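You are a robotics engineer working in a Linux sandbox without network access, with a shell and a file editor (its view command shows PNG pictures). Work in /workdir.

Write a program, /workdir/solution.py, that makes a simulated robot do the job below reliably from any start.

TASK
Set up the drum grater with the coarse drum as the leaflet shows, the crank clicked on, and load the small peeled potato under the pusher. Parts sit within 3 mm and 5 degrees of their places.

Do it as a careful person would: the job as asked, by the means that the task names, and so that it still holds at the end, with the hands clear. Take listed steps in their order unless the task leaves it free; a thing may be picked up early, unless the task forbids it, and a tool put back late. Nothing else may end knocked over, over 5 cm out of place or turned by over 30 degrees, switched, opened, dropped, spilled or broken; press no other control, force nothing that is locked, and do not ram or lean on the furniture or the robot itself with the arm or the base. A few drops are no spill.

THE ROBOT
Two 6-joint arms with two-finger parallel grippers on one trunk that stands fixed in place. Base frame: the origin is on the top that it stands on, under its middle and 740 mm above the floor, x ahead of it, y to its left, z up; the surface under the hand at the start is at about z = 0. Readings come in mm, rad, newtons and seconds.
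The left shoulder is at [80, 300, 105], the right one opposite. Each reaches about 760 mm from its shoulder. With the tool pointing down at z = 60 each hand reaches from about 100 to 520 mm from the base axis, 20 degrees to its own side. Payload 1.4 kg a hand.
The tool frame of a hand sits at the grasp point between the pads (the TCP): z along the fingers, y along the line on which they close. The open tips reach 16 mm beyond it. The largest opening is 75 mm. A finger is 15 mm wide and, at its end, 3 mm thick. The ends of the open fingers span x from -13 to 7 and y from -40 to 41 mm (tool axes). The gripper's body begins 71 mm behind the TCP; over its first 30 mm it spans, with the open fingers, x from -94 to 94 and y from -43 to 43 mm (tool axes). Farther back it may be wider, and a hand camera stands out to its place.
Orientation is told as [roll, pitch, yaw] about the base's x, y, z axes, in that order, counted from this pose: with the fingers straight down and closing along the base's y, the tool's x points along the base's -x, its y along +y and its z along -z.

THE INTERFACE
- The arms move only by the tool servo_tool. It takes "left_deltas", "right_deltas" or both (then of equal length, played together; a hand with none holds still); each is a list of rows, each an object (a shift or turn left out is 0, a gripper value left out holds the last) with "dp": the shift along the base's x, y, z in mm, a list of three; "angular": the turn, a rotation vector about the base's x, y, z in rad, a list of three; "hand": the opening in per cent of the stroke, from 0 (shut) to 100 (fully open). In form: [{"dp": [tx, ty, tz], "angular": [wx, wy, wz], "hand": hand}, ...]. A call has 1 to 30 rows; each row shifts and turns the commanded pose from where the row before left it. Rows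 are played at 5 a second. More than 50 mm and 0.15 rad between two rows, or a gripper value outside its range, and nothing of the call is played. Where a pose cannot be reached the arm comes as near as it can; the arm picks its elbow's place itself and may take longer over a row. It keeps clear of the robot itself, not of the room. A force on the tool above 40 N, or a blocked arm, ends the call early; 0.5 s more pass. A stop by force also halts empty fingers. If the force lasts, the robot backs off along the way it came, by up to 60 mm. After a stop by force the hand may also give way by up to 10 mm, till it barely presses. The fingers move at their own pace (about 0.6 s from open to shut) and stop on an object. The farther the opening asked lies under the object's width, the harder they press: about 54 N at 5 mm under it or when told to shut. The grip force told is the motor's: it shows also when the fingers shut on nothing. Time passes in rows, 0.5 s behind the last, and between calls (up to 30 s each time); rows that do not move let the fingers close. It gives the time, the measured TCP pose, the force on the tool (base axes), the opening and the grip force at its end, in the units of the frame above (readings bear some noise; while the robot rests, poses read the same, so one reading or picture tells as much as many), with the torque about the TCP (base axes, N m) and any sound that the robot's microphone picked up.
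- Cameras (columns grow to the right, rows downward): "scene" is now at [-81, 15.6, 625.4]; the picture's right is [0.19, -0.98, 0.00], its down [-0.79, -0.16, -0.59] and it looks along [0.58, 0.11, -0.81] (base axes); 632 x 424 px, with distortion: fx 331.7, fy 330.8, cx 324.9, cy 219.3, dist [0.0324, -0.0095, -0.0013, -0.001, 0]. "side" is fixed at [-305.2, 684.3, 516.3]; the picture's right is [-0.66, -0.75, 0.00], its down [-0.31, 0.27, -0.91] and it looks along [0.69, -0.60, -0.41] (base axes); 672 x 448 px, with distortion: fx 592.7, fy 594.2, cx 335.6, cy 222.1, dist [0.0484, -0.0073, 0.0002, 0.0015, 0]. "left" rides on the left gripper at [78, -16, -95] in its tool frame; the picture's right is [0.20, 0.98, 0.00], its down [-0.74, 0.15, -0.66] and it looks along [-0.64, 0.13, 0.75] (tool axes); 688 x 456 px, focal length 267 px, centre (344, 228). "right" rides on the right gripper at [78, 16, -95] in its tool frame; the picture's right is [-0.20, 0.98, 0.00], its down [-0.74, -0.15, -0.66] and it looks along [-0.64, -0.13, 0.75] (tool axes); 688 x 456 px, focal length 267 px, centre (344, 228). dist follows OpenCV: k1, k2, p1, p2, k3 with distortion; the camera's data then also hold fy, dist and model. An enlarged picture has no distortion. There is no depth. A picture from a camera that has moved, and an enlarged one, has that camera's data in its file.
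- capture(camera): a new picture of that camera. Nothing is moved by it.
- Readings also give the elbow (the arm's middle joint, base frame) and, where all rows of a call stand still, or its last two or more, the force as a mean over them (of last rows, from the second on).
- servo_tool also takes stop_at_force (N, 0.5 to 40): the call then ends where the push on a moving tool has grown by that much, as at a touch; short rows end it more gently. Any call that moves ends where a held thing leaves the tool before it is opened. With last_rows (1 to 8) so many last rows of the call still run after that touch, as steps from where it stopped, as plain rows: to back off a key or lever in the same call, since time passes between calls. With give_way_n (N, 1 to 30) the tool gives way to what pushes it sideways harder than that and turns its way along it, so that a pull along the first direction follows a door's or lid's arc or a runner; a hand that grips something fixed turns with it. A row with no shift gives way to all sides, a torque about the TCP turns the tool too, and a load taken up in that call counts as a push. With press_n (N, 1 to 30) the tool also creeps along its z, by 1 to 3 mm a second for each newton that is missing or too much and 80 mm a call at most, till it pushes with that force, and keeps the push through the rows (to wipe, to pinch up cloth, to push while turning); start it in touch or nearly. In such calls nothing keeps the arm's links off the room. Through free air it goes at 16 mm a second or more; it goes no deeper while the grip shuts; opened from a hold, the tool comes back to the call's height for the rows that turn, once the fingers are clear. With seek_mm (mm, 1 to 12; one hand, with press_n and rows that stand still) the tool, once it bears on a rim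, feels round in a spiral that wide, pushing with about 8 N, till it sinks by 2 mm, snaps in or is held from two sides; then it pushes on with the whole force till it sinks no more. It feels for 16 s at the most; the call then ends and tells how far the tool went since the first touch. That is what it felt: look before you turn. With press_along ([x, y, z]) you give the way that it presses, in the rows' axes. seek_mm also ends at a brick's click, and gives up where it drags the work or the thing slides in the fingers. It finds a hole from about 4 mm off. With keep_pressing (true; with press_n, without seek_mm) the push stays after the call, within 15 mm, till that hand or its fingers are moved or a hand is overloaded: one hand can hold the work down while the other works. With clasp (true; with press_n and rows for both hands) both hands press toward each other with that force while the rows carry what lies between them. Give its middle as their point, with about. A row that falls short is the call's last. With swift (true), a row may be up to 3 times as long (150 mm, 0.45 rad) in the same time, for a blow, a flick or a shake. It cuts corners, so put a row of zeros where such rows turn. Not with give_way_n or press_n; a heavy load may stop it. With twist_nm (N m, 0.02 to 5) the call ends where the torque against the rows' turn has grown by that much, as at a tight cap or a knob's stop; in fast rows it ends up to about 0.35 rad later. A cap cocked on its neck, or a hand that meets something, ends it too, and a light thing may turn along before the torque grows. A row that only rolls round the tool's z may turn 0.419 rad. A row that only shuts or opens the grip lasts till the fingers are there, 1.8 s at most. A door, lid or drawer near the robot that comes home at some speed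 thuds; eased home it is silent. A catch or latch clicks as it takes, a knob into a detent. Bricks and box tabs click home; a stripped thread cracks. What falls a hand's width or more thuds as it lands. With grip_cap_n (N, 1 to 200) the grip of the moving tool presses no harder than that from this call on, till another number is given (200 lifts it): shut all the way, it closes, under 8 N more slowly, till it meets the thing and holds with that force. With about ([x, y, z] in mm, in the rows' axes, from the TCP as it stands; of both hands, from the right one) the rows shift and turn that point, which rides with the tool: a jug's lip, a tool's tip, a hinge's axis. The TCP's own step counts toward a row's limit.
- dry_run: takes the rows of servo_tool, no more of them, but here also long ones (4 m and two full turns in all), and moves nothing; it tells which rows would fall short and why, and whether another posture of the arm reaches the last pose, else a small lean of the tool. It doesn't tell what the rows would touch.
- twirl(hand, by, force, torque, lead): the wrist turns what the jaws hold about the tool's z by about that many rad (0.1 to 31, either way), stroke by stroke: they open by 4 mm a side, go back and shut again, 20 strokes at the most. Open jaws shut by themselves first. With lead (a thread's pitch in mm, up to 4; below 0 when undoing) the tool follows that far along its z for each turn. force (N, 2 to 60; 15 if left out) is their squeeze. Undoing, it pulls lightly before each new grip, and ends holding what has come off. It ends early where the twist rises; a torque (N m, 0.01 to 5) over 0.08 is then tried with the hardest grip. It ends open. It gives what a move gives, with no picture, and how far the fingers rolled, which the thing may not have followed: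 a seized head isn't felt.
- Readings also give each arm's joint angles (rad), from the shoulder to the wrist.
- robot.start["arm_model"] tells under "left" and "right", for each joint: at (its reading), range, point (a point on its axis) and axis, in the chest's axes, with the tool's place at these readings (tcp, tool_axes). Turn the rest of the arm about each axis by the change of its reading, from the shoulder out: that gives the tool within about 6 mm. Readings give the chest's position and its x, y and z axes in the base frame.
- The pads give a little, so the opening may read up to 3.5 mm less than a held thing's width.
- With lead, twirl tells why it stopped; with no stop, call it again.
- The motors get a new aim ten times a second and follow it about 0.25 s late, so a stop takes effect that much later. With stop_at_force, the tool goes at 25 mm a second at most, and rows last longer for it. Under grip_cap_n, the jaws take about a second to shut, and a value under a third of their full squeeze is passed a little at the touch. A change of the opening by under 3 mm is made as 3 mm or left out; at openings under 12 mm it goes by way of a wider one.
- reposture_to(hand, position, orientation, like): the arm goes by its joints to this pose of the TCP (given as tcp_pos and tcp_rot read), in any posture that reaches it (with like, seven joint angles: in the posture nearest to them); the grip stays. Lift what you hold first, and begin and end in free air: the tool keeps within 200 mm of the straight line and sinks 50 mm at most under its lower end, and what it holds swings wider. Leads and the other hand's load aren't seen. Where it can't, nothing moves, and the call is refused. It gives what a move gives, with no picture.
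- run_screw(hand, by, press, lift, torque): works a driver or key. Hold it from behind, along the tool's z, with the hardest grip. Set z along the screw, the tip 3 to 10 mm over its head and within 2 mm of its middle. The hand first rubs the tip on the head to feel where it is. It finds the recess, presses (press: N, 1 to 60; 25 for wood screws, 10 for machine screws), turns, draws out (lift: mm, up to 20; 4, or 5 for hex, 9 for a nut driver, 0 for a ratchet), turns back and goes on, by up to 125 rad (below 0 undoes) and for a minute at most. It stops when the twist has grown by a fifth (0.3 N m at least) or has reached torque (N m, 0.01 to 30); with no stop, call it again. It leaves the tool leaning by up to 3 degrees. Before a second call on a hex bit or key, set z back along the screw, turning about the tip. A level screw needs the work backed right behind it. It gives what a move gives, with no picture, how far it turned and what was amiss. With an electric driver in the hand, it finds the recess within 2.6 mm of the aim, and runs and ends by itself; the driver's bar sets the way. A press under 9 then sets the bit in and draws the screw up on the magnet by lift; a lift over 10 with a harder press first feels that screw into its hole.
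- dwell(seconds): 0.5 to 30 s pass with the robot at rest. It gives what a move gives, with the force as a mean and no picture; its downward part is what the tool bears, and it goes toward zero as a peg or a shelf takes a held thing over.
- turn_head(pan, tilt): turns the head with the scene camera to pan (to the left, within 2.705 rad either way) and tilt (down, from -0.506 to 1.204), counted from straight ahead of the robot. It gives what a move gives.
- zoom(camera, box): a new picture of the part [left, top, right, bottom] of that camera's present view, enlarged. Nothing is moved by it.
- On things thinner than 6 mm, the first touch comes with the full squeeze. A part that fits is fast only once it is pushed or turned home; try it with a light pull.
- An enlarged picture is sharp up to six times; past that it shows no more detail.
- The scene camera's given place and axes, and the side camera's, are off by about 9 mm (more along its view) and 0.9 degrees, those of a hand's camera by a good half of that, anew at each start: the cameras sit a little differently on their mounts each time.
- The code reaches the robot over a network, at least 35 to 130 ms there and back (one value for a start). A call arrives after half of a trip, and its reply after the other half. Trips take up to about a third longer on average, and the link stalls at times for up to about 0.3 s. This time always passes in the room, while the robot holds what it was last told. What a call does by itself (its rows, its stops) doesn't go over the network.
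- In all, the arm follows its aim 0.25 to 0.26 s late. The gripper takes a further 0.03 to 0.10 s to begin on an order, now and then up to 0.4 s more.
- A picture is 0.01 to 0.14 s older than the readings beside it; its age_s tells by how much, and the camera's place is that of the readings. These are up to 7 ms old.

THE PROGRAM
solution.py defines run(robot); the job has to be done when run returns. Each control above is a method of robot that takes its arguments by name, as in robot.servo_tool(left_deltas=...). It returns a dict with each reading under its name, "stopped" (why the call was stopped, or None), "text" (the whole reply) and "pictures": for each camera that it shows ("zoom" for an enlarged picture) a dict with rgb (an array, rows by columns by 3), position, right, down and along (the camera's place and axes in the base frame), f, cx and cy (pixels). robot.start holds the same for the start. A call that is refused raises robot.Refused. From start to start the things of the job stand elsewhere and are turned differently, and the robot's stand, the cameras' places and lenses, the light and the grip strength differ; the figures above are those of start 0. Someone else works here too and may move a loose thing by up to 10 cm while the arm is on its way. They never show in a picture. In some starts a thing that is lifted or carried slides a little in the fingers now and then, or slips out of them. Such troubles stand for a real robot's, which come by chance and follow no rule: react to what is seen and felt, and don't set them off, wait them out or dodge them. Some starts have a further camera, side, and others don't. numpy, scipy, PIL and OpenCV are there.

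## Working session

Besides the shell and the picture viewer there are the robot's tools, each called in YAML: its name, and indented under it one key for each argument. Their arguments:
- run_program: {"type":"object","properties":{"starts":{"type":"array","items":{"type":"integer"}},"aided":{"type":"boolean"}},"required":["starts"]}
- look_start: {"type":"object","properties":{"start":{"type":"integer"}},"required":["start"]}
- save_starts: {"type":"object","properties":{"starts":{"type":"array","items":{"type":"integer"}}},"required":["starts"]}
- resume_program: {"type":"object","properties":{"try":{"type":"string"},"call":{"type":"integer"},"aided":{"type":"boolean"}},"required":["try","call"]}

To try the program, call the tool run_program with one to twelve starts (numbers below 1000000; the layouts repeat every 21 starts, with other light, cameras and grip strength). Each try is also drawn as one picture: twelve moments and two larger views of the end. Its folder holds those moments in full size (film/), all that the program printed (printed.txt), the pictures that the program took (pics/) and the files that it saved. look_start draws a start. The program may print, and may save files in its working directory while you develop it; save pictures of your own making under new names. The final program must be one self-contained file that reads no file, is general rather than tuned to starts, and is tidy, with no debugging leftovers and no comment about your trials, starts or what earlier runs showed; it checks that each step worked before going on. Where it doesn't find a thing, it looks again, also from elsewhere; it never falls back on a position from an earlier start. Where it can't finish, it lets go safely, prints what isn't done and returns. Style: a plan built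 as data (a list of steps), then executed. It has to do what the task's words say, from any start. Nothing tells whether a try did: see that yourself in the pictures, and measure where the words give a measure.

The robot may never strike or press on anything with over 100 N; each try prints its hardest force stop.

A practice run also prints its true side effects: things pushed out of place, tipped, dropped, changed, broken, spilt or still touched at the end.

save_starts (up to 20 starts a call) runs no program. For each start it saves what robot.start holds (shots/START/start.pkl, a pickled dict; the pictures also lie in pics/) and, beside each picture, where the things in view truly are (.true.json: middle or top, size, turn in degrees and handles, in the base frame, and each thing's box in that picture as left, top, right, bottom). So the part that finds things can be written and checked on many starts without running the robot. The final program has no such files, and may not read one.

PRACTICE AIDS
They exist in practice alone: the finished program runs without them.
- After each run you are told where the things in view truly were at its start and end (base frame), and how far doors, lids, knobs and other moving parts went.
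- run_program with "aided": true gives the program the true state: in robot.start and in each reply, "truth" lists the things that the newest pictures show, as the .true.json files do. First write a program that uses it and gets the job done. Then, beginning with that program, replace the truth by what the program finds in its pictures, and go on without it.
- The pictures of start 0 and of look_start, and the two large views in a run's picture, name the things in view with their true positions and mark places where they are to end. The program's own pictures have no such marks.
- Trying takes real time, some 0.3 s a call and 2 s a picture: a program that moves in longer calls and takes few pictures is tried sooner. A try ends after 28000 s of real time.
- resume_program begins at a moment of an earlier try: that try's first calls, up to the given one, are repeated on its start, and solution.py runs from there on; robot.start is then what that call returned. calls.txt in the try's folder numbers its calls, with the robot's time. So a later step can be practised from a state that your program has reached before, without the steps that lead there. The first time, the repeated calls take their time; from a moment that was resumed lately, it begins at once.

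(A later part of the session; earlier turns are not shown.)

View /workdir/view/a.png

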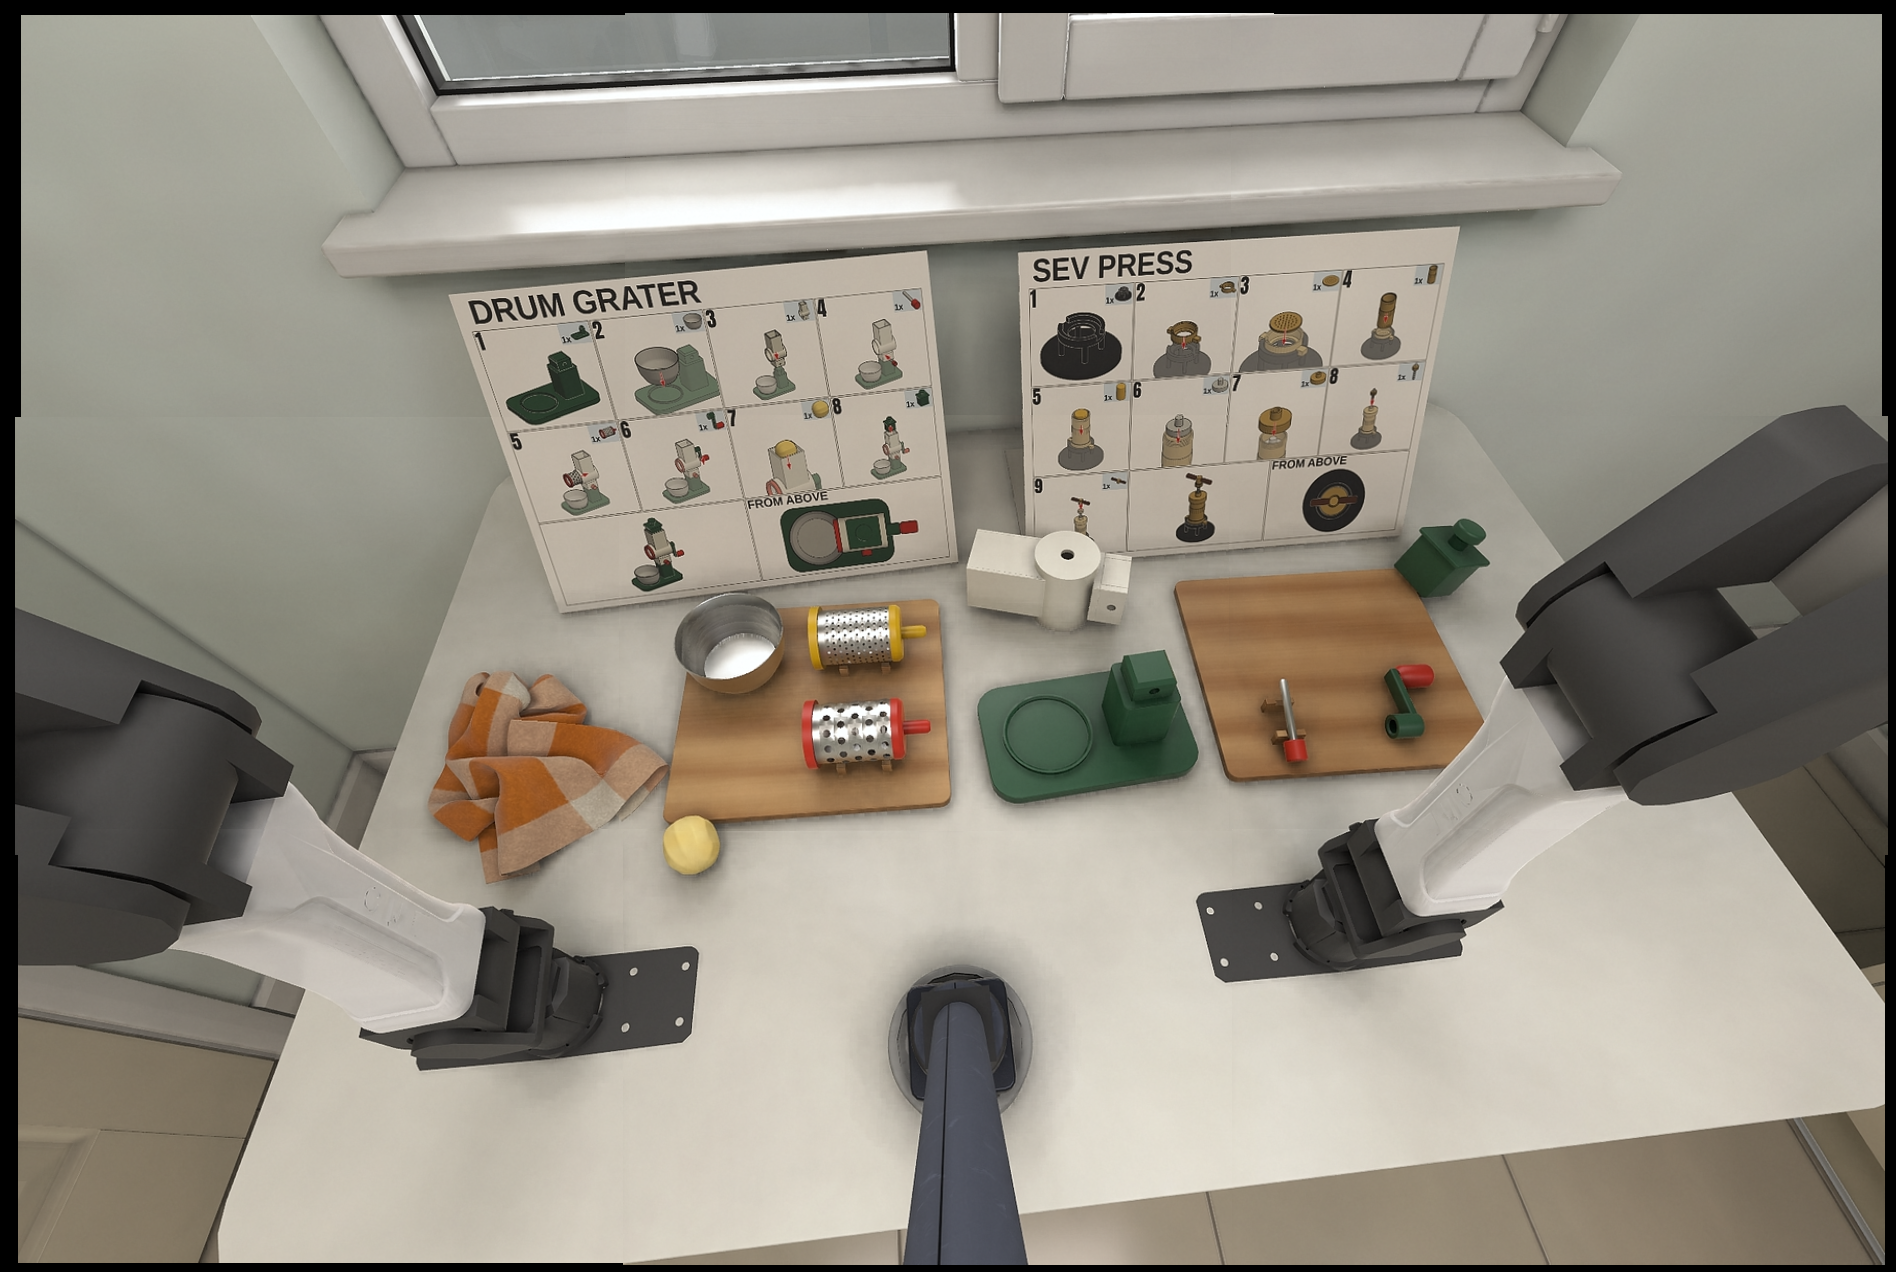

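```bash
cd /workdir && wc -l src/*.py && cat src/a_geom.py src/b_shape.py
```

```text
  163 src/a_geom.py
  205 src/b_shape.py
  122 src/c_parts.py
  168 src/d_view.py
   66 src/dev_basic.py
   16 src/dev_e1.py
   24 src/dev_e2.py
   54 src/dev_e3.py
   35 src/dev_e4.py
   37 src/dev_e5.py
   24 src/dev_e6.py
   18 src/dev_truth.py
  165 src/e_fit.py
   92 src/f_space.py
  168 src/g_arm.py
   23 src/kin0.py
 1380 total
import functools
import itertools
import math
import re

import cv2
import numpy as np
from scipy.spatial.distance import cdist
from scipy.spatial.transform import Rotation

# ----------------------------------------------------------------------------
# Poses: 4 x 4 matrices, millimetres and radians
# ----------------------------------------------------------------------------

X, Y, Z = np.eye(3)
DEG = math.pi / 180


def unit(v):
    v = np.asarray(v, float)
    return v / np.maximum(np.linalg.norm(v, axis=-1, keepdims=True), 1e-12)


def rot(vector):
    return cv2.Rodrigues(np.asarray(vector, float))[0]


def rotvec(R):
    return Rotation.from_matrix(R).as_rotvec()


def pose(p=(0, 0, 0), R=np.eye(3)):
    T = np.eye(4)
    T[:3, :3], T[:3, 3] = R, p
    return T


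def turn(vector, about=(0, 0, 0)):
    R = rot(vector)
    return pose(about - R @ np.asarray(about, float), R)


def frame(p, z, y):
    """The pose at p whose z axis is z and whose y axis lies nearest to y."""
    z = unit(z)
    x = unit(np.cross(y, z))
    return pose(p, np.column_stack([x, np.cross(z, x), z]))


def inv(T):
    out = np.zeros_like(T)
    out[..., :3, :3] = np.swapaxes(T[..., :3, :3], -1, -2)
    out[..., :3, 3] = -np.einsum('...ji,...j->...i', T[..., :3, :3], T[..., :3, 3])
    out[..., 3, 3] = 1
    return out


def apply(T, points):
    return np.asarray(points, float) @ np.swapaxes(T[..., :3, :3], -1, -2) + (
        T[:3, 3] if T.ndim == 2 else T[..., None, :3, 3])


def shifted(T, d):
    return pose(T[:3, 3] + d, T[:3, :3])


def nudged(T, step):
    """T shifted by step[:3] and turned by step[3:] about its own origin."""
    return pose(T[:3, 3] + step[:3], rot(step[3:]) @ T[:3, :3])


def step_to(A, B):
    return np.concatenate([B[:3, 3] - A[:3, 3], rotvec(B[:3, :3] @ A[:3, :3].T)])


def gap(A, B):
    step = step_to(A, B)
    return np.linalg.norm(step[:3]), np.linalg.norm(step[3:])


def wrap(angle):
    return (angle + math.pi) % (2 * math.pi) - math.pi


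def yaw_of(T):
    return math.atan2(T[1, 0], T[0, 0])


# ----------------------------------------------------------------------------
# Arm kinematics
# ----------------------------------------------------------------------------

SIDE = {'left': 1.0, 'right': -1.0}
OTHER = {'left': 'right', 'right': 'left'}
TOOL_DOWN = np.diag([-1.0, 1.0, -1.0])
UPPER_ARM, FOREARM, FOREARM_BEND, WRIST = 264.0, 252.24, 0.24017, 74.04
TOOL_AHEAD, TOOL_ASIDE = 166.3, 44.0
Q_LOW = np.array([-2.5, -1.536, 0.035, -1.536, -1.536, -2.059])
Q_HIGH = np.array([2.5, 2.059, 3.054, 1.536, 1.536, 2.059])


def column(side):
    return np.array([60.0, 300 * SIDE[side], 105.0])


def chain(side, q):
    """Points (shoulder, elbow, wrist, wrist end), joint axes and tool pose."""
    q = np.asarray(q, float)
    angle = [q[..., i, None] for i in range(6)]
    out = np.cos(angle[0]) * X + np.sin(angle[0]) * Y
    across = np.cos(angle[0]) * Y - np.sin(angle[0]) * X

    def leaning(a):
        return np.sin(a) * out + np.cos(a) * Z

    pitch = angle[1] + angle[2] + angle[3]
    shoulder = column(side) + 20 * out
    elbow = shoulder + UPPER_ARM * leaning(angle[1])
    wrist = elbow + FOREARM * leaning(angle[1] + angle[2] - FOREARM_BEND)
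    end = wrist + WRIST * leaning(pitch)
    z = np.cos(angle[4]) * leaning(pitch) + np.sin(angle[4]) * across
    x0 = leaning(pitch + math.pi / 2)
    x = np.cos(angle[5]) * x0 + np.sin(angle[5]) * np.cross(z, x0)
    T = np.zeros(q.shape[:-1] + (4, 4))
    T[..., :3, :] = np.stack([x, np.cross(z, x), z, end + TOOL_AHEAD * z + TOOL_ASIDE * x], -1)
    T[..., 3, 3] = 1
    return (shoulder, elbow, wrist, end), (Z + 0 * z, across, across, across, -x0, z), T


def forward(side, q):
    return chain(side, q)[2]


def jacobian(side, q):
    (shoulder, elbow, wrist, end), axes, T = chain(side, q)
    pivots = (column(side), shoulder, elbow, wrist, end, end)
    return np.array([np.concatenate([np.cross(a, T[:3, 3] - p), a]) for a, p in zip(axes, pivots)]).T


def inverse(side, T):
    """Joint angles for tool poses, and how far inside their ranges they lie."""
    x, z = T[..., :3, 0], T[..., :3, 2]
    end = T[..., :3, 3] - TOOL_AHEAD * z - TOOL_ASIDE * x - column(side)
    q1 = np.arctan2(end[..., 1], end[..., 0])
    c, s = np.cos(q1), np.sin(q1)
    pitch = np.arctan2(z[..., 0] * c + z[..., 1] * s, z[..., 2])
    q5 = np.arcsin(np.clip(z[..., 1] * c - z[..., 0] * s, -1, 1))
    r = np.hypot(end[..., 0], end[..., 1]) - 20 - WRIST * np.sin(pitch)
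    h = end[..., 2] - WRIST * np.cos(pitch)
    cos_elbow = (r * r + h * h - UPPER_ARM ** 2 - FOREARM ** 2) / (2 * UPPER_ARM * FOREARM)
    bend = np.arccos(np.clip(cos_elbow, -1, 1))
    q2 = np.arctan2(r, h) - np.arctan2(FOREARM * np.sin(bend), UPPER_ARM + FOREARM * np.cos(bend))
    q3 = bend + FOREARM_BEND
    x0 = np.stack([np.cos(pitch) * c, np.cos(pitch) * s, -np.sin(pitch)], -1)
    q6 = np.arctan2((x * np.cross(z, x0)).sum(-1), (x * x0).sum(-1))
    q = np.stack([q1, q2, q3, wrap(pitch - q2 - q3), q5, q6], -1)
    room = np.minimum(q - Q_LOW, Q_HIGH - q).min(-1)
    return q, np.minimum(np.minimum(room, bend - 0.3), 1.4 - np.abs(q5))


def read_pose(reply, side):
    R = Rotation.from_euler('xyz', reply[side + '_tcp_rot']).as_matrix() @ TOOL_DOWN
    return pose(reply[side + '_tcp_pos'], R)
# ----------------------------------------------------------------------------
# Shapes: unions of convex solids, with the lines that show in a picture
# ----------------------------------------------------------------------------

COLOURS = ('green', 'red', 'cream', 'steel', 'yellow', 'black', 'wood', 'potato')


class Solid:
    """A convex body lofted through rings of corners that run anticlockwise."""

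    def __init__(self, colour, rings, lines=True, shown=slice(None)):
        rings = np.asarray(rings, float)
        after = np.roll(rings, -1, 1)
        axis = unit(np.cross(rings[0], after[0]).sum(0))
        walls = unit(np.cross(after[1:] - rings[:-1], rings[1:] - after[:-1]))
        caps = np.broadcast_to(axis, rings[:1].shape)
        faces = np.concatenate([-caps, walls, caps])
        normals = np.concatenate([walls.reshape(-1, 3), [-axis, axis]])
        self.colour = COLOURS.index(colour)
        self.corners = rings.reshape(-1, 3)
        self.planes = normals, (self.corners @ normals.T).max(0)
        self.centre = (self.corners.min(0) + self.corners.max(0)) / 2
        self.half = self.corners.max(0) - self.centre
        self.radius = np.linalg.norm(self.corners - self.centre, axis=1).max()
        self.wires = np.concatenate([np.stack(ends, -2).reshape(-1, 2, 3)
                                     for ends in ((rings, after), (rings[:-1], rings[1:]))])
        around = np.stack([rings, after, faces[:-1], faces[1:]], -2)[shown].reshape(-1, 4, 3)
        along = np.stack([rings[:-1], rings[1:], np.roll(walls, 1, 1), walls], -2).reshape(-1, 4, 3)
        self.edges = np.concatenate([around, along])[:None if lines else 0]

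    def mark(self, ring, normal):
        """Adds the outline of an opening in the face with this normal."""
        normal = np.broadcast_to(normal, ring.shape)
        self.edges = np.concatenate([self.edges, np.stack([ring, np.roll(ring, -1, 0), normal, normal], 1)])
        return self

    def height_over(self, points):
        """How far points lie outside at the least; below zero inside."""
        return (points @ self.planes[0].T - self.planes[1]).max(-1)

    def blocks(self, eye, rays):
        """Which of the stretches from eye to eye + rays pass through the body."""
        normals, offsets = self.planes
        slope = rays @ normals.T
        with np.errstate(divide='ignore', invalid='ignore'):
            t = (offsets - 0.2 - normals @ eye) / slope
        enter = np.where(slope < 0, t, 0).max(1)
        return enter < np.where(slope >= 0, t, 1).min(1)


def circle(centre, radius, axis=Z, corners=40):
    a = np.arange(corners) * 2 * math.pi / corners
    u = np.roll(np.abs(axis), 1)
    return centre + radius * (np.outer(np.cos(a), u) + np.outer(np.sin(a), np.cross(axis, u)))


def oblong(centre, length, width, radius=0.0):
    """A level rectangle, with round corners if radius is given."""
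    points = []
    for k, (i, j) in enumerate([(1, 1), (-1, 1), (-1, -1), (1, -1)]):
        for a in (k + np.linspace(0, 1, 6 if radius else 1)) * math.pi / 2:
            points.append([i * (length / 2 - radius) + radius * math.cos(a),
                           j * (width / 2 - radius) + radius * math.sin(a), 0])
    return np.array(points) + centre


def lathe(colour, profile, axis=Z, origin=(0, 0, 0), corners=40, lines=True):
    """A round body from (place along the axis, radius) pairs."""
    return Solid(colour, [circle(origin + h * axis, r, axis, corners) for h, r in profile], lines)


def block(colour, x, y, z, radius=0.0, lines=True):
    """A box from its spans along x, y and z."""
    middle = np.array([sum(x) / 2, sum(y) / 2, 0])
    return Solid(colour, [oblong(middle + h * Z, x[1] - x[0], y[1] - y[0], radius) for h in z], lines)


class Shape:
    """A rigid thing made of solids."""

    def __init__(self, *solids):
        self.solids = solids
        self.corners = np.concatenate([s.corners for s in solids])
        self.centre = (self.corners.min(0) + self.corners.max(0)) / 2
        self.half = self.corners.max(0) - self.centre
        self.radius = np.linalg.norm(self.corners - self.centre, axis=1).max()
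        self.edges = np.concatenate([s.edges for s in solids])
        self.colours = np.concatenate([np.full(len(s.edges), s.colour) for s in solids])
        bend = (self.edges[:, 2] * self.edges[:, 3]).sum(1)
        self.crisp = (bend < math.cos(28 * DEG)) | (self.edges[:, 2] == self.edges[:, 3]).all(1)

    def lines(self, eye, count):
        """Evenly spread points on the lines that face the eye.

        Gives their edges, their places along these, and whether they are on an outline.
        """
        a, b, n1, n2 = self.edges.transpose(1, 0, 2)
        sight = unit(eye - a)
        f1, f2 = (n1 * sight).sum(1), (n2 * sight).sum(1)
        outline = (f1 > 0) != (f2 > 0)
        shown = np.flatnonzero(outline | self.crisp & (np.minimum(f1, f2) > 0.05))
        length = np.linalg.norm(np.cross(b[shown] - a[shown], sight[shown]), axis=1) + 1e-9
        ends = np.cumsum(length)
        at = (np.arange(count) + 0.5) / count * ends[-1]
        k = np.searchsorted(ends, at)
        return shown[k], 1 - (ends[k] - at) / length[k], outline[shown[k]]

    def on_edges(self, edge, t):
        return self.edges[edge, 0] + t[:, None] * (self.edges[edge, 1] - self.edges[edge, 0])

    def hides(self, eye, points):
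        rays = points - eye
        length = np.linalg.norm(rays, axis=1)
        hidden = np.zeros(len(points), bool)
        for solid in self.solids:
            to = solid.centre - eye
            ahead = rays @ to / length
            near = np.flatnonzero(~hidden & (to @ to - ahead ** 2 < solid.radius ** 2)
                                  & (ahead - solid.radius < length))
            if len(near):
                hidden[near] = solid.blocks(eye, rays[near])
        return hidden

    def height_over(self, points, reach=40.0):
        """The clearance of points from the shape, told truly only up to reach."""
        out = np.full(len(points), reach)
        near = np.flatnonzero((np.abs(points - self.centre) < self.half + reach).all(1))
        for solid in self.solids if len(near) else ():
            close = near[(np.abs(points[near] - solid.centre) < solid.half + reach).all(1)]
            out[close] = np.minimum(out[close], solid.height_over(points[close]))
        return out

    def skin(self, spacing):
        """Points spread over the shape's corners and edges."""
        a, b = np.concatenate([s.wires for s in self.solids]).transpose(1, 0, 2)
        points = np.concatenate([np.linspace(p, q, int(np.linalg.norm(q - p) / spacing * 2) + 2) for p, q in zip(a, b)])
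        chosen, distance = [], np.linalg.norm(points - self.centre, axis=1) + spacing
        while distance.max() > 0.6 * spacing:
            chosen.append(points[distance.argmax()])
            distance = np.minimum(distance, np.linalg.norm(points - chosen[-1], axis=1))
        return np.array(chosen)


class Bowl(Shape):
    """A round shape that is open at the top, so that a finger can reach in."""

    def __init__(self, colour, profile):
        super().__init__(lathe(colour, profile))
        corners = np.array([(0, 0), *profile], float)
        self.wall = np.concatenate([np.linspace(a, b, 16) for a, b in zip(corners, corners[1:])])

    def height_over(self, points, reach=40.0):
        out = np.full(len(points), reach)
        near = (np.abs(points - self.centre) < self.half + reach).all(1)
        flat = np.column_stack([points[near, 2], np.hypot(points[near, 0], points[near, 1])])
        out[near] = np.minimum(cdist(flat, self.wall).min(1) - 1, reach)
        return out


class Balls:
    """A rough shape made of spheres."""

    def __init__(self, centres, radii):
        self.centres, self.radii = centres, radii

    def hides(self, eye, points):
        rays, to = points - eye, self.centres - eye
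        t = np.clip(rays @ to.T / (rays ** 2).sum(1)[:, None], 0, 1)
        return (np.linalg.norm(t[..., None] * rays[:, None] - to, axis=-1) < self.radii).any(1)

    def height_over(self, points, reach=40.0):
        return np.minimum((cdist(points, self.centres) - self.radii).min(1), reach)


class Frame:
    """A pose that is counted from a parent frame, or from the robot's base."""

    def __init__(self, name, T=np.eye(4), shape=None, parent=None):
        self.name, self.local, self.shape, self.parent = name, T, shape, parent
        self.slack = np.zeros((6, 6))

    @property
    def T(self):
        return self.local if self.parent is None else self.parent.T @ self.local

    @property
    def centre(self):
        return apply(self.T, self.shape.centre)

    def lineage(self):
        return [self] + (self.parent.lineage() if self.parent else [])

    def attach(self, parent, T=None):
        """Hangs the frame on another parent, staying where it is or going to T."""
        T = self.T if T is None else T
        self.parent, self.local = parent, T if parent is None else inv(parent.T) @ T


def hidden_by(things, eye, points):
    hidden = np.zeros(len(points), bool)
    for thing in things:
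        back = inv(thing.T)
        open_ = np.flatnonzero(~hidden)
        hidden[open_] = thing.shape.hides(apply(back, eye), apply(back, points[open_]))
    return hidden
```

```bash
cd /workdir && cat src/c_parts.py src/d_view.py
```

```text
# ----------------------------------------------------------------------------
# The things of the job, and the robot's own body
# ----------------------------------------------------------------------------

def at(x=0.0, y=0.0, z=0.0):
    return np.array([x, y, z], float)


def drum_shape(colour):
    return Shape(lathe(colour, [(0, 29.5), (8.1, 29.5)], X).mark(circle(at(), 23.8, X), -X),
                 lathe('steel', [(8.1, 26.3), (74, 26.3)], X),
                 lathe(colour, [(74, 26.8), (80.2, 26.8), (83.7, 23.8)], X),
                 lathe(colour, [(83.7, 5.8), (104, 5.8), (107, 4)], X, corners=24))


def with_pin_holes(solid, x, y, z):
    for sign in (1, -1):
        solid.mark(circle(at(x, sign * y, z), 4.1, Y, 16), sign * Y)
    return solid


def plate_shape():
    plate = block('black', (-35.7, 34), (-99.4, 99.4), (0, 0.7), 8.8)
    for x, y in itertools.product((-20.8, 19.2), (-96.2, -49.8, 49.8, 96.2)):
        plate.mark(circle(at(x, y, 0.7), 3, Z, 12), Z)
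    return Shape(plate, lathe('black', [(0, 42), (64, 42)], corners=12, lines=False))


SHAPES = {
    'base': Shape(
        block('green', (-95, 95), (-58, 58), (0, 13.8), 24.6),
        lathe('green', [(13.8, 41.1), (17.6, 41.1)], origin=at(-36)),
        block('green', (20.3, 69.7), (-23.7, 23.7), (13.8, 80), 4),
        with_pin_holes(Solid('green', [oblong(at(45, 0, z), 36 - c, 34 - c)
                                       for z, c in ((80, 0), (99.8, 0), (104, 5.8))]), 45, 17, 92)),
    'housing': Shape(
        with_pin_holes(block('cream', (-25, 25), (-24, 24), (0, 33.1)), 0, 24, 12.1),
        lathe('cream', [(-42.2, 31.7), (40.1, 31.7)], X, at(z=62))
        .mark(circle(at(-42.2, 0, 62), 27.6, X), -X).mark(circle(at(40.1, 0, 62), 6.6, X, 16), X),
        block('cream', (-29, 29), (-27, 27), (62, 156)).mark(oblong(at(z=156), 52, 48), Z)),
    'pin': Shape(
        lathe('red', [(0, 9), (17.4, 9)], X, corners=24),
        lathe('steel', [(17.4, 3.55), (72.3, 3.55), (74, 2)], X, corners=24)),
    'drum': drum_shape('red'),
    'fine drum': drum_shape('yellow'),
    'crank': Shape(
        lathe('green', [(0, 11), (23.8, 11)], X, corners=24).mark(circle(at(), 7.85, X, 24), -X),
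        block('green', (18.1, 24), (-7.2, 7.2), (-57.3, -5)),
        lathe('red', [(24.5, 8), (28.2, 10.9), (54.4, 10.9), (56, 9)], X, at(z=-52), 24)),
    'pusher': Shape(
        block('green', (-24.6, 24.6), (-22.7, 22.7), (0, 47), 3),
        block('green', (-29, 29), (-27, 27), (47, 50.4), 5),
        lathe('green', [(50.4, 8.8), (60.6, 8.8)], corners=24),
        lathe('green', [(60.6, 8.8), (64.5, 14.8), (74, 14.8)], corners=24)),
    'bowl': Bowl('steel', [(0, 36), (10, 41.9), (21, 46.2), (47, 49.8)]),
    'potato': Shape(lathe('potato', [(-23 * math.cos(a), 21 * math.sin(a)) for a in np.linspace(0.2, 2.94, 11)],
                          X, corners=20)),
    'board': Shape(block('wood', (-125, 125), (-115, 115), (0, 10), 10)),
    'plate': plate_shape(),
}

# Sections through a finger: z, back and front along x, inner and outer face beyond the gap.
FINGER = ((-61, -62, 7.3, 4, 25), (-50, -63, 7.3, 3.2, 22.5), (-29.5, -43.3, 7.2, 1.9, 14.2),
          (-13.5, -28.7, 7.1, 0.9, 7.5), (-3.5, -19.8, 7.1, 0.3, 5.6), (8.5, -8.6, 7, 0, 3.6),
          (13.7, -3.5, 6.9, 0, 2.6))


def span(a, b):
    return min(a, b), max(a, b)


def camera_mount(side):
    m = -SIDE[side]
    return frame((77.5, 16 * m, -95.5), (-0.643, -0.133 * m, 0.7543), (-0.7385, -0.1532 * m, -0.6566))


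@functools.lru_cache(maxsize=400)
def finger_solids(opening):
    solids = []
    for sign in (1, -1):
        rings = []
        for z, back, front, inner, outer in FINGER:
            low, high = span(sign * (opening / 2 + inner), sign * (opening / 2 + outer))
            rings.append([(front, high, z), (back, high, z), (back, low, z), (front, low, z)])
        solids += [Solid('black', rings[k:k + 2], k > 1, slice(1, 2 if k == 5 else 0)) for k in range(6)]
    return solids


@functools.lru_cache(maxsize=400)
def hand_shape(side, opening):
    m, half = -SIDE[side], opening / 2
    boxes = [((-50, 12), span(m * (-half - 24), m * (33 - half)), (-76, -60)),
             ((-90, -35), span(m * (half + 24), m * (half - 33)), (-76, -58)),
             ((-94, 6), (-45, 45), (-92, -71)),
             ((-94, -70), (-16, 16), (-122, -92)),
             ((79, 104), span(m * 2, m * 34), (-124, -96)),
             ((-15, 79), span(m * 2, m * 20), (-130, -112))]
    return Shape(*finger_solids(opening), *(block('black', *box, lines=False) for box in boxes),
                 lathe('black', [(-175, 31), (-92, 31)], origin=at(-TOOL_ASIDE), corners=8, lines=False))


@functools.lru_cache(maxsize=400)
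def hand_skin(side, opening):
    """Points on the fingers, and on the rest of the hand."""
    solids = hand_shape(side, opening).solids
    return Shape(*solids[:12]).skin(13), Shape(*solids[12:]).skin(30)


LINK_RADII = np.array([52, 40, 38, 42, 56, 46, 36, 36, 38, 48, 46, 42, 40.0])


def link_centres(side, q):
    (shoulder, elbow, wrist, end), axes, _ = chain(side, q)
    ahead = unit(wrist - elbow)
    bracket = elbow + 60 * (math.cos(FOREARM_BEND) * np.cross(ahead, axes[1]) - math.sin(FOREARM_BEND) * ahead)
    upper = [shoulder + t * (elbow - shoulder) for t in (0, 0.27, 0.5, 0.73, 1)]
    fore = [bracket + t * (wrist - bracket) for t in (0.1, 0.35, 0.55, 0.77, 1)]
    return np.stack(upper + fore + [end, end + 50 * axes[4], end + 85 * axes[4]], -2)


TRUNK = Frame('trunk', shape=Balls(np.array([at(-80 * t, 0, 30 + 600 * t) for t in np.linspace(0, 1, 16)]),
                                   np.array([70, 65] + [45] * 12 + [65, 75.0])))
# ----------------------------------------------------------------------------
# Pictures, and fitting shapes to them
# ----------------------------------------------------------------------------

DIRECTIONS = 8


def ramp(value, low, high):
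    return np.clip((value - low) / (high - low), 0, 1)


def camera_pose(picture):
    return frame(picture['position'], picture['along'], picture['down'])


def sample(image, points):
    points = points.astype(np.float32).reshape(len(points), -1, 2)
    return cv2.remap(image, points, None, cv2.INTER_LINEAR)


class View:
    """A picture without distortion, tied to the frame of its camera."""

    def __init__(self, camera, picture, white=None):
        rgb = np.asarray(picture['rgb'])
        self.camera, self.f = camera, float(picture['f'])
        self.middle = np.array([picture['cx'], picture['cy']], float) - 0.5
        self.size = np.array(rgb.shape[1::-1])
        if 'dist' in picture:
            K = np.array([[self.f, 0, self.middle[0]], [0, self.f, self.middle[1]], [0, 0, 1]])
            lens = K * [[1, 1, 1], [1, picture['fy'] / self.f, 1], [1, 1, 1]]
            maps = cv2.initUndistortRectifyMap(lens, np.asarray(picture['dist'], float), None, K,
                                               tuple(self.size), cv2.CV_32FC1)
            rgb = cv2.remap(rgb, *maps, cv2.INTER_CUBIC, borderMode=cv2.BORDER_REPLICATE)
        self.rgb = rgb
        smooth = cv2.GaussianBlur(rgb.astype(np.float32), (0, 0), 0.7)
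        self.white = self.find_white(smooth) if white is None else white
        level = 110 * np.log(smooth + 60)
        self.slopes = [cv2.Scharr(level, cv2.CV_32F, *d, scale=1 / 32) for d in ((1, 0), (0, 1))]
        self.colours = self.classify(smooth / self.white)
        self.maps = {}

    @staticmethod
    def find_white(rgb):
        """The colour cast, from the pale surfaces in the picture."""
        flat = rgb[::4, ::4].reshape(-1, 3)
        top, low = flat.max(1), flat.min(1)
        pale = flat[(low > 0.7 * top) & (top > 90) & (top < 248)]
        cast = np.median(pale / pale.mean(1, keepdims=True), 0) if len(pale) > 200 else np.ones(3)
        return cast.astype(np.float32)

    @staticmethod
    def classify(rgb):
        """For each of COLOURS, how well each pixel matches it, from 0 to 1."""
        r, g, b = cv2.split(rgb + 6)
        top = np.maximum(np.maximum(r, g), b)
        tint = 1 - np.minimum(np.minimum(r, g), b) / top
        green = ramp(g / r, 1.06, 1.2) * ramp(g / b, 0.98, 1.08)
        red = ramp(r / g, 1.45, 1.9) * ramp(b / g, 0.66, 0.8)
        cream = ramp(tint, 0.36, 0.24) * ramp(top, 45, 75) * (1 - green)
        yellow = ramp(b / g, 0.5, 0.38) * ramp(g / r, 0.66, 0.74)
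        black = ramp(top, 125, 90) * ramp(tint, 0.36, 0.24) * (1 - green)
        wood = ramp(r / g, 1.15, 1.25) * ramp(b / g, 0.88, 0.78) * (1 - yellow)
        potato = ramp(b / g, 0.86, 0.76) * ramp(g / r, 0.82, 0.88) * ramp(g / r, 1.12, 1.04) * (1 - yellow)
        return [green, red, cream, 1 - np.maximum(green, red), yellow, black, wood, potato]

    def pixels(self, local):
        return self.middle + self.f * local[..., :2] / np.maximum(local[..., 2:], 1.0)

    def project(self, points):
        return self.pixels(apply(inv(self.camera.T), points))

    def inside(self, pixels, border=3):
        return ((pixels >= border) & (pixels < self.size - 1 - border)).all(-1)

    def rays(self, pixels):
        local = np.concatenate([(pixels - self.middle) / self.f, np.ones(pixels.shape[:-1] + (1,))], -1)
        return local @ self.camera.T[:3, :3].T

    def on_level(self, pixels, z):
        """Where the rays through these pixels come down to the height z."""
        eye, rays = self.camera.T[:3, 3], self.rays(np.asarray(pixels, float))
        return eye + rays * (z - eye[2]) / np.minimum(rays[..., 2:], -1e-3)

    @staticmethod
    def sharpness(gx, gy, nx, ny):
        """The picture's slope across a line, less its slope along the line."""
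        across = np.sqrt(((gx * nx + gy * ny) ** 2).sum(-1))
        return across, np.maximum(across - 1.5 * np.sqrt(((gy * nx - gx * ny) ** 2).sum(-1)), 0)

    def search_maps(self, shrink):
        """Maps of edges by direction, then of colours, at a smaller size."""
        if shrink not in self.maps:
            size = tuple(-(-self.size // shrink))
            maps = []
            for a in np.arange(DIRECTIONS) * math.pi / DIRECTIONS:
                edge = self.sharpness(*self.slopes, math.cos(a), math.sin(a))[1]
                edge = cv2.dilate(edge * edge / (edge * edge + 9), np.ones((shrink | 1,) * 2, np.uint8))
                edge = cv2.resize(edge, size, interpolation=cv2.INTER_AREA)
                maps.append(cv2.GaussianBlur(edge, (0, 0), 0.7) - 0.5 * cv2.GaussianBlur(edge, (0, 0), 4))
            self.maps[shrink] = maps + [cv2.resize(c, size, interpolation=cv2.INTER_AREA) for c in self.colours]
        return self.maps[shrink]


class Trace:
    """The points on a thing's lines that a view should show."""

    def __init__(self, view, thing, others=(), count=400, border=3):
        shape, T = thing.shape, thing.T
        eye = view.camera.T[:3, 3]
        own_eye = apply(inv(T), eye)
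        edge, t, outline = shape.lines(own_eye, count)
        own = shape.on_edges(edge, t)
        to_camera = inv(view.camera.T) @ T
        local = apply(to_camera, own)
        keep = np.flatnonzero((local[:, 2] > 15) & view.inside(view.pixels(local), border))
        keep = keep[~shape.hides(own_eye, own[keep])]
        self.unhidden = len(keep)
        keep = keep[~hidden_by([o for o in others if o is not thing], eye, apply(T, own[keep]))]
        self.view, self.thing, self.share = view, thing, len(keep) / count
        self.edge, self.t, self.outline, self.own = edge[keep], t[keep], outline[keep], own[keep]
        self.colour = shape.colours[self.edge]
        a, b, n1, n2 = shape.edges[self.edge].transpose(1, 0, 2)
        local = local[keep]
        self.pixels = view.pixels(local)
        along = unit(view.pixels(local + 0.1 * unit(b - a) @ to_camera[:3, :3].T) - self.pixels)
        outward = view.pixels(local + 0.1 * (n1 + n2) @ to_camera[:3, :3].T) - self.pixels
        normal = along[:, ::-1] * [1, -1]
        self.normal = normal * np.where((normal * outward).sum(1) < 0, -1, 1)[:, None]
        self.scale = view.f / local[:, 2]

    def __len__(self):
        return len(self.edge)

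    def now(self):
        return self.view.project(apply(self.thing.T, self.own))

    def colour_at(self, pixels):
        out = np.zeros(pixels.shape[:-1], np.float32)
        for c in np.unique(self.colour):
            mine = self.colour == c
            out[mine] = sample(self.view.colours[c], pixels[mine]).reshape(out[mine].shape)
        return out

    def find_edges(self, reach, most=4):
        """Looks along the normals for edges: their offsets, and how good they are."""
        steps = np.arange(-reach - 1, reach + 2)
        line = self.pixels[:, None] + steps[:, None] * self.normal[:, None]
        aside = self.normal[:, None, ::-1] * [1.5, -1.5]
        gx, gy = (sum(sample(s, line + k * aside) for k in (-1, 0, 1)) / 3 for s in self.view.slopes)
        slope, clean = self.view.sharpness(gx, gy, self.normal[:, :1, None], self.normal[:, 1:, None])
        inner = self.colour_at(line - 2.2 * self.normal[:, None])
        outer = self.colour_at(line + 2.2 * self.normal[:, None])
        match = np.where(self.outline[:, None], inner, np.maximum(inner, outer))
        good = clean ** 2 / (clean ** 2 + 4) * (0.25 + 0.75 * match)
        before, here, after = slope[:, :-2], slope[:, 1:-1], slope[:, 2:]
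        good = np.where((here > before) & (here >= after), good[:, 1:-1], 0)
        place = steps[1:-1] + 0.5 * (after - before) / np.maximum(2 * here - before - after, 1e-6)
        best = np.argsort(-good, 1)[:, :most]
        self.good = np.take_along_axis(good, best, 1)
        self.offsets = np.where(self.good > 0, np.take_along_axis(place, best, 1), 1e3)

    def weigh(self, moved, spread):
        """For points moved along their normals: how far off their edges lie, and how surely."""
        miss = self.offsets - moved[..., None]
        w = self.good * np.exp(-0.5 * (miss / spread) ** 2)
        total = w.sum(-1)
        return (w * miss).sum(-1) / (total + 1e-9), total / (total + 0.15)
```

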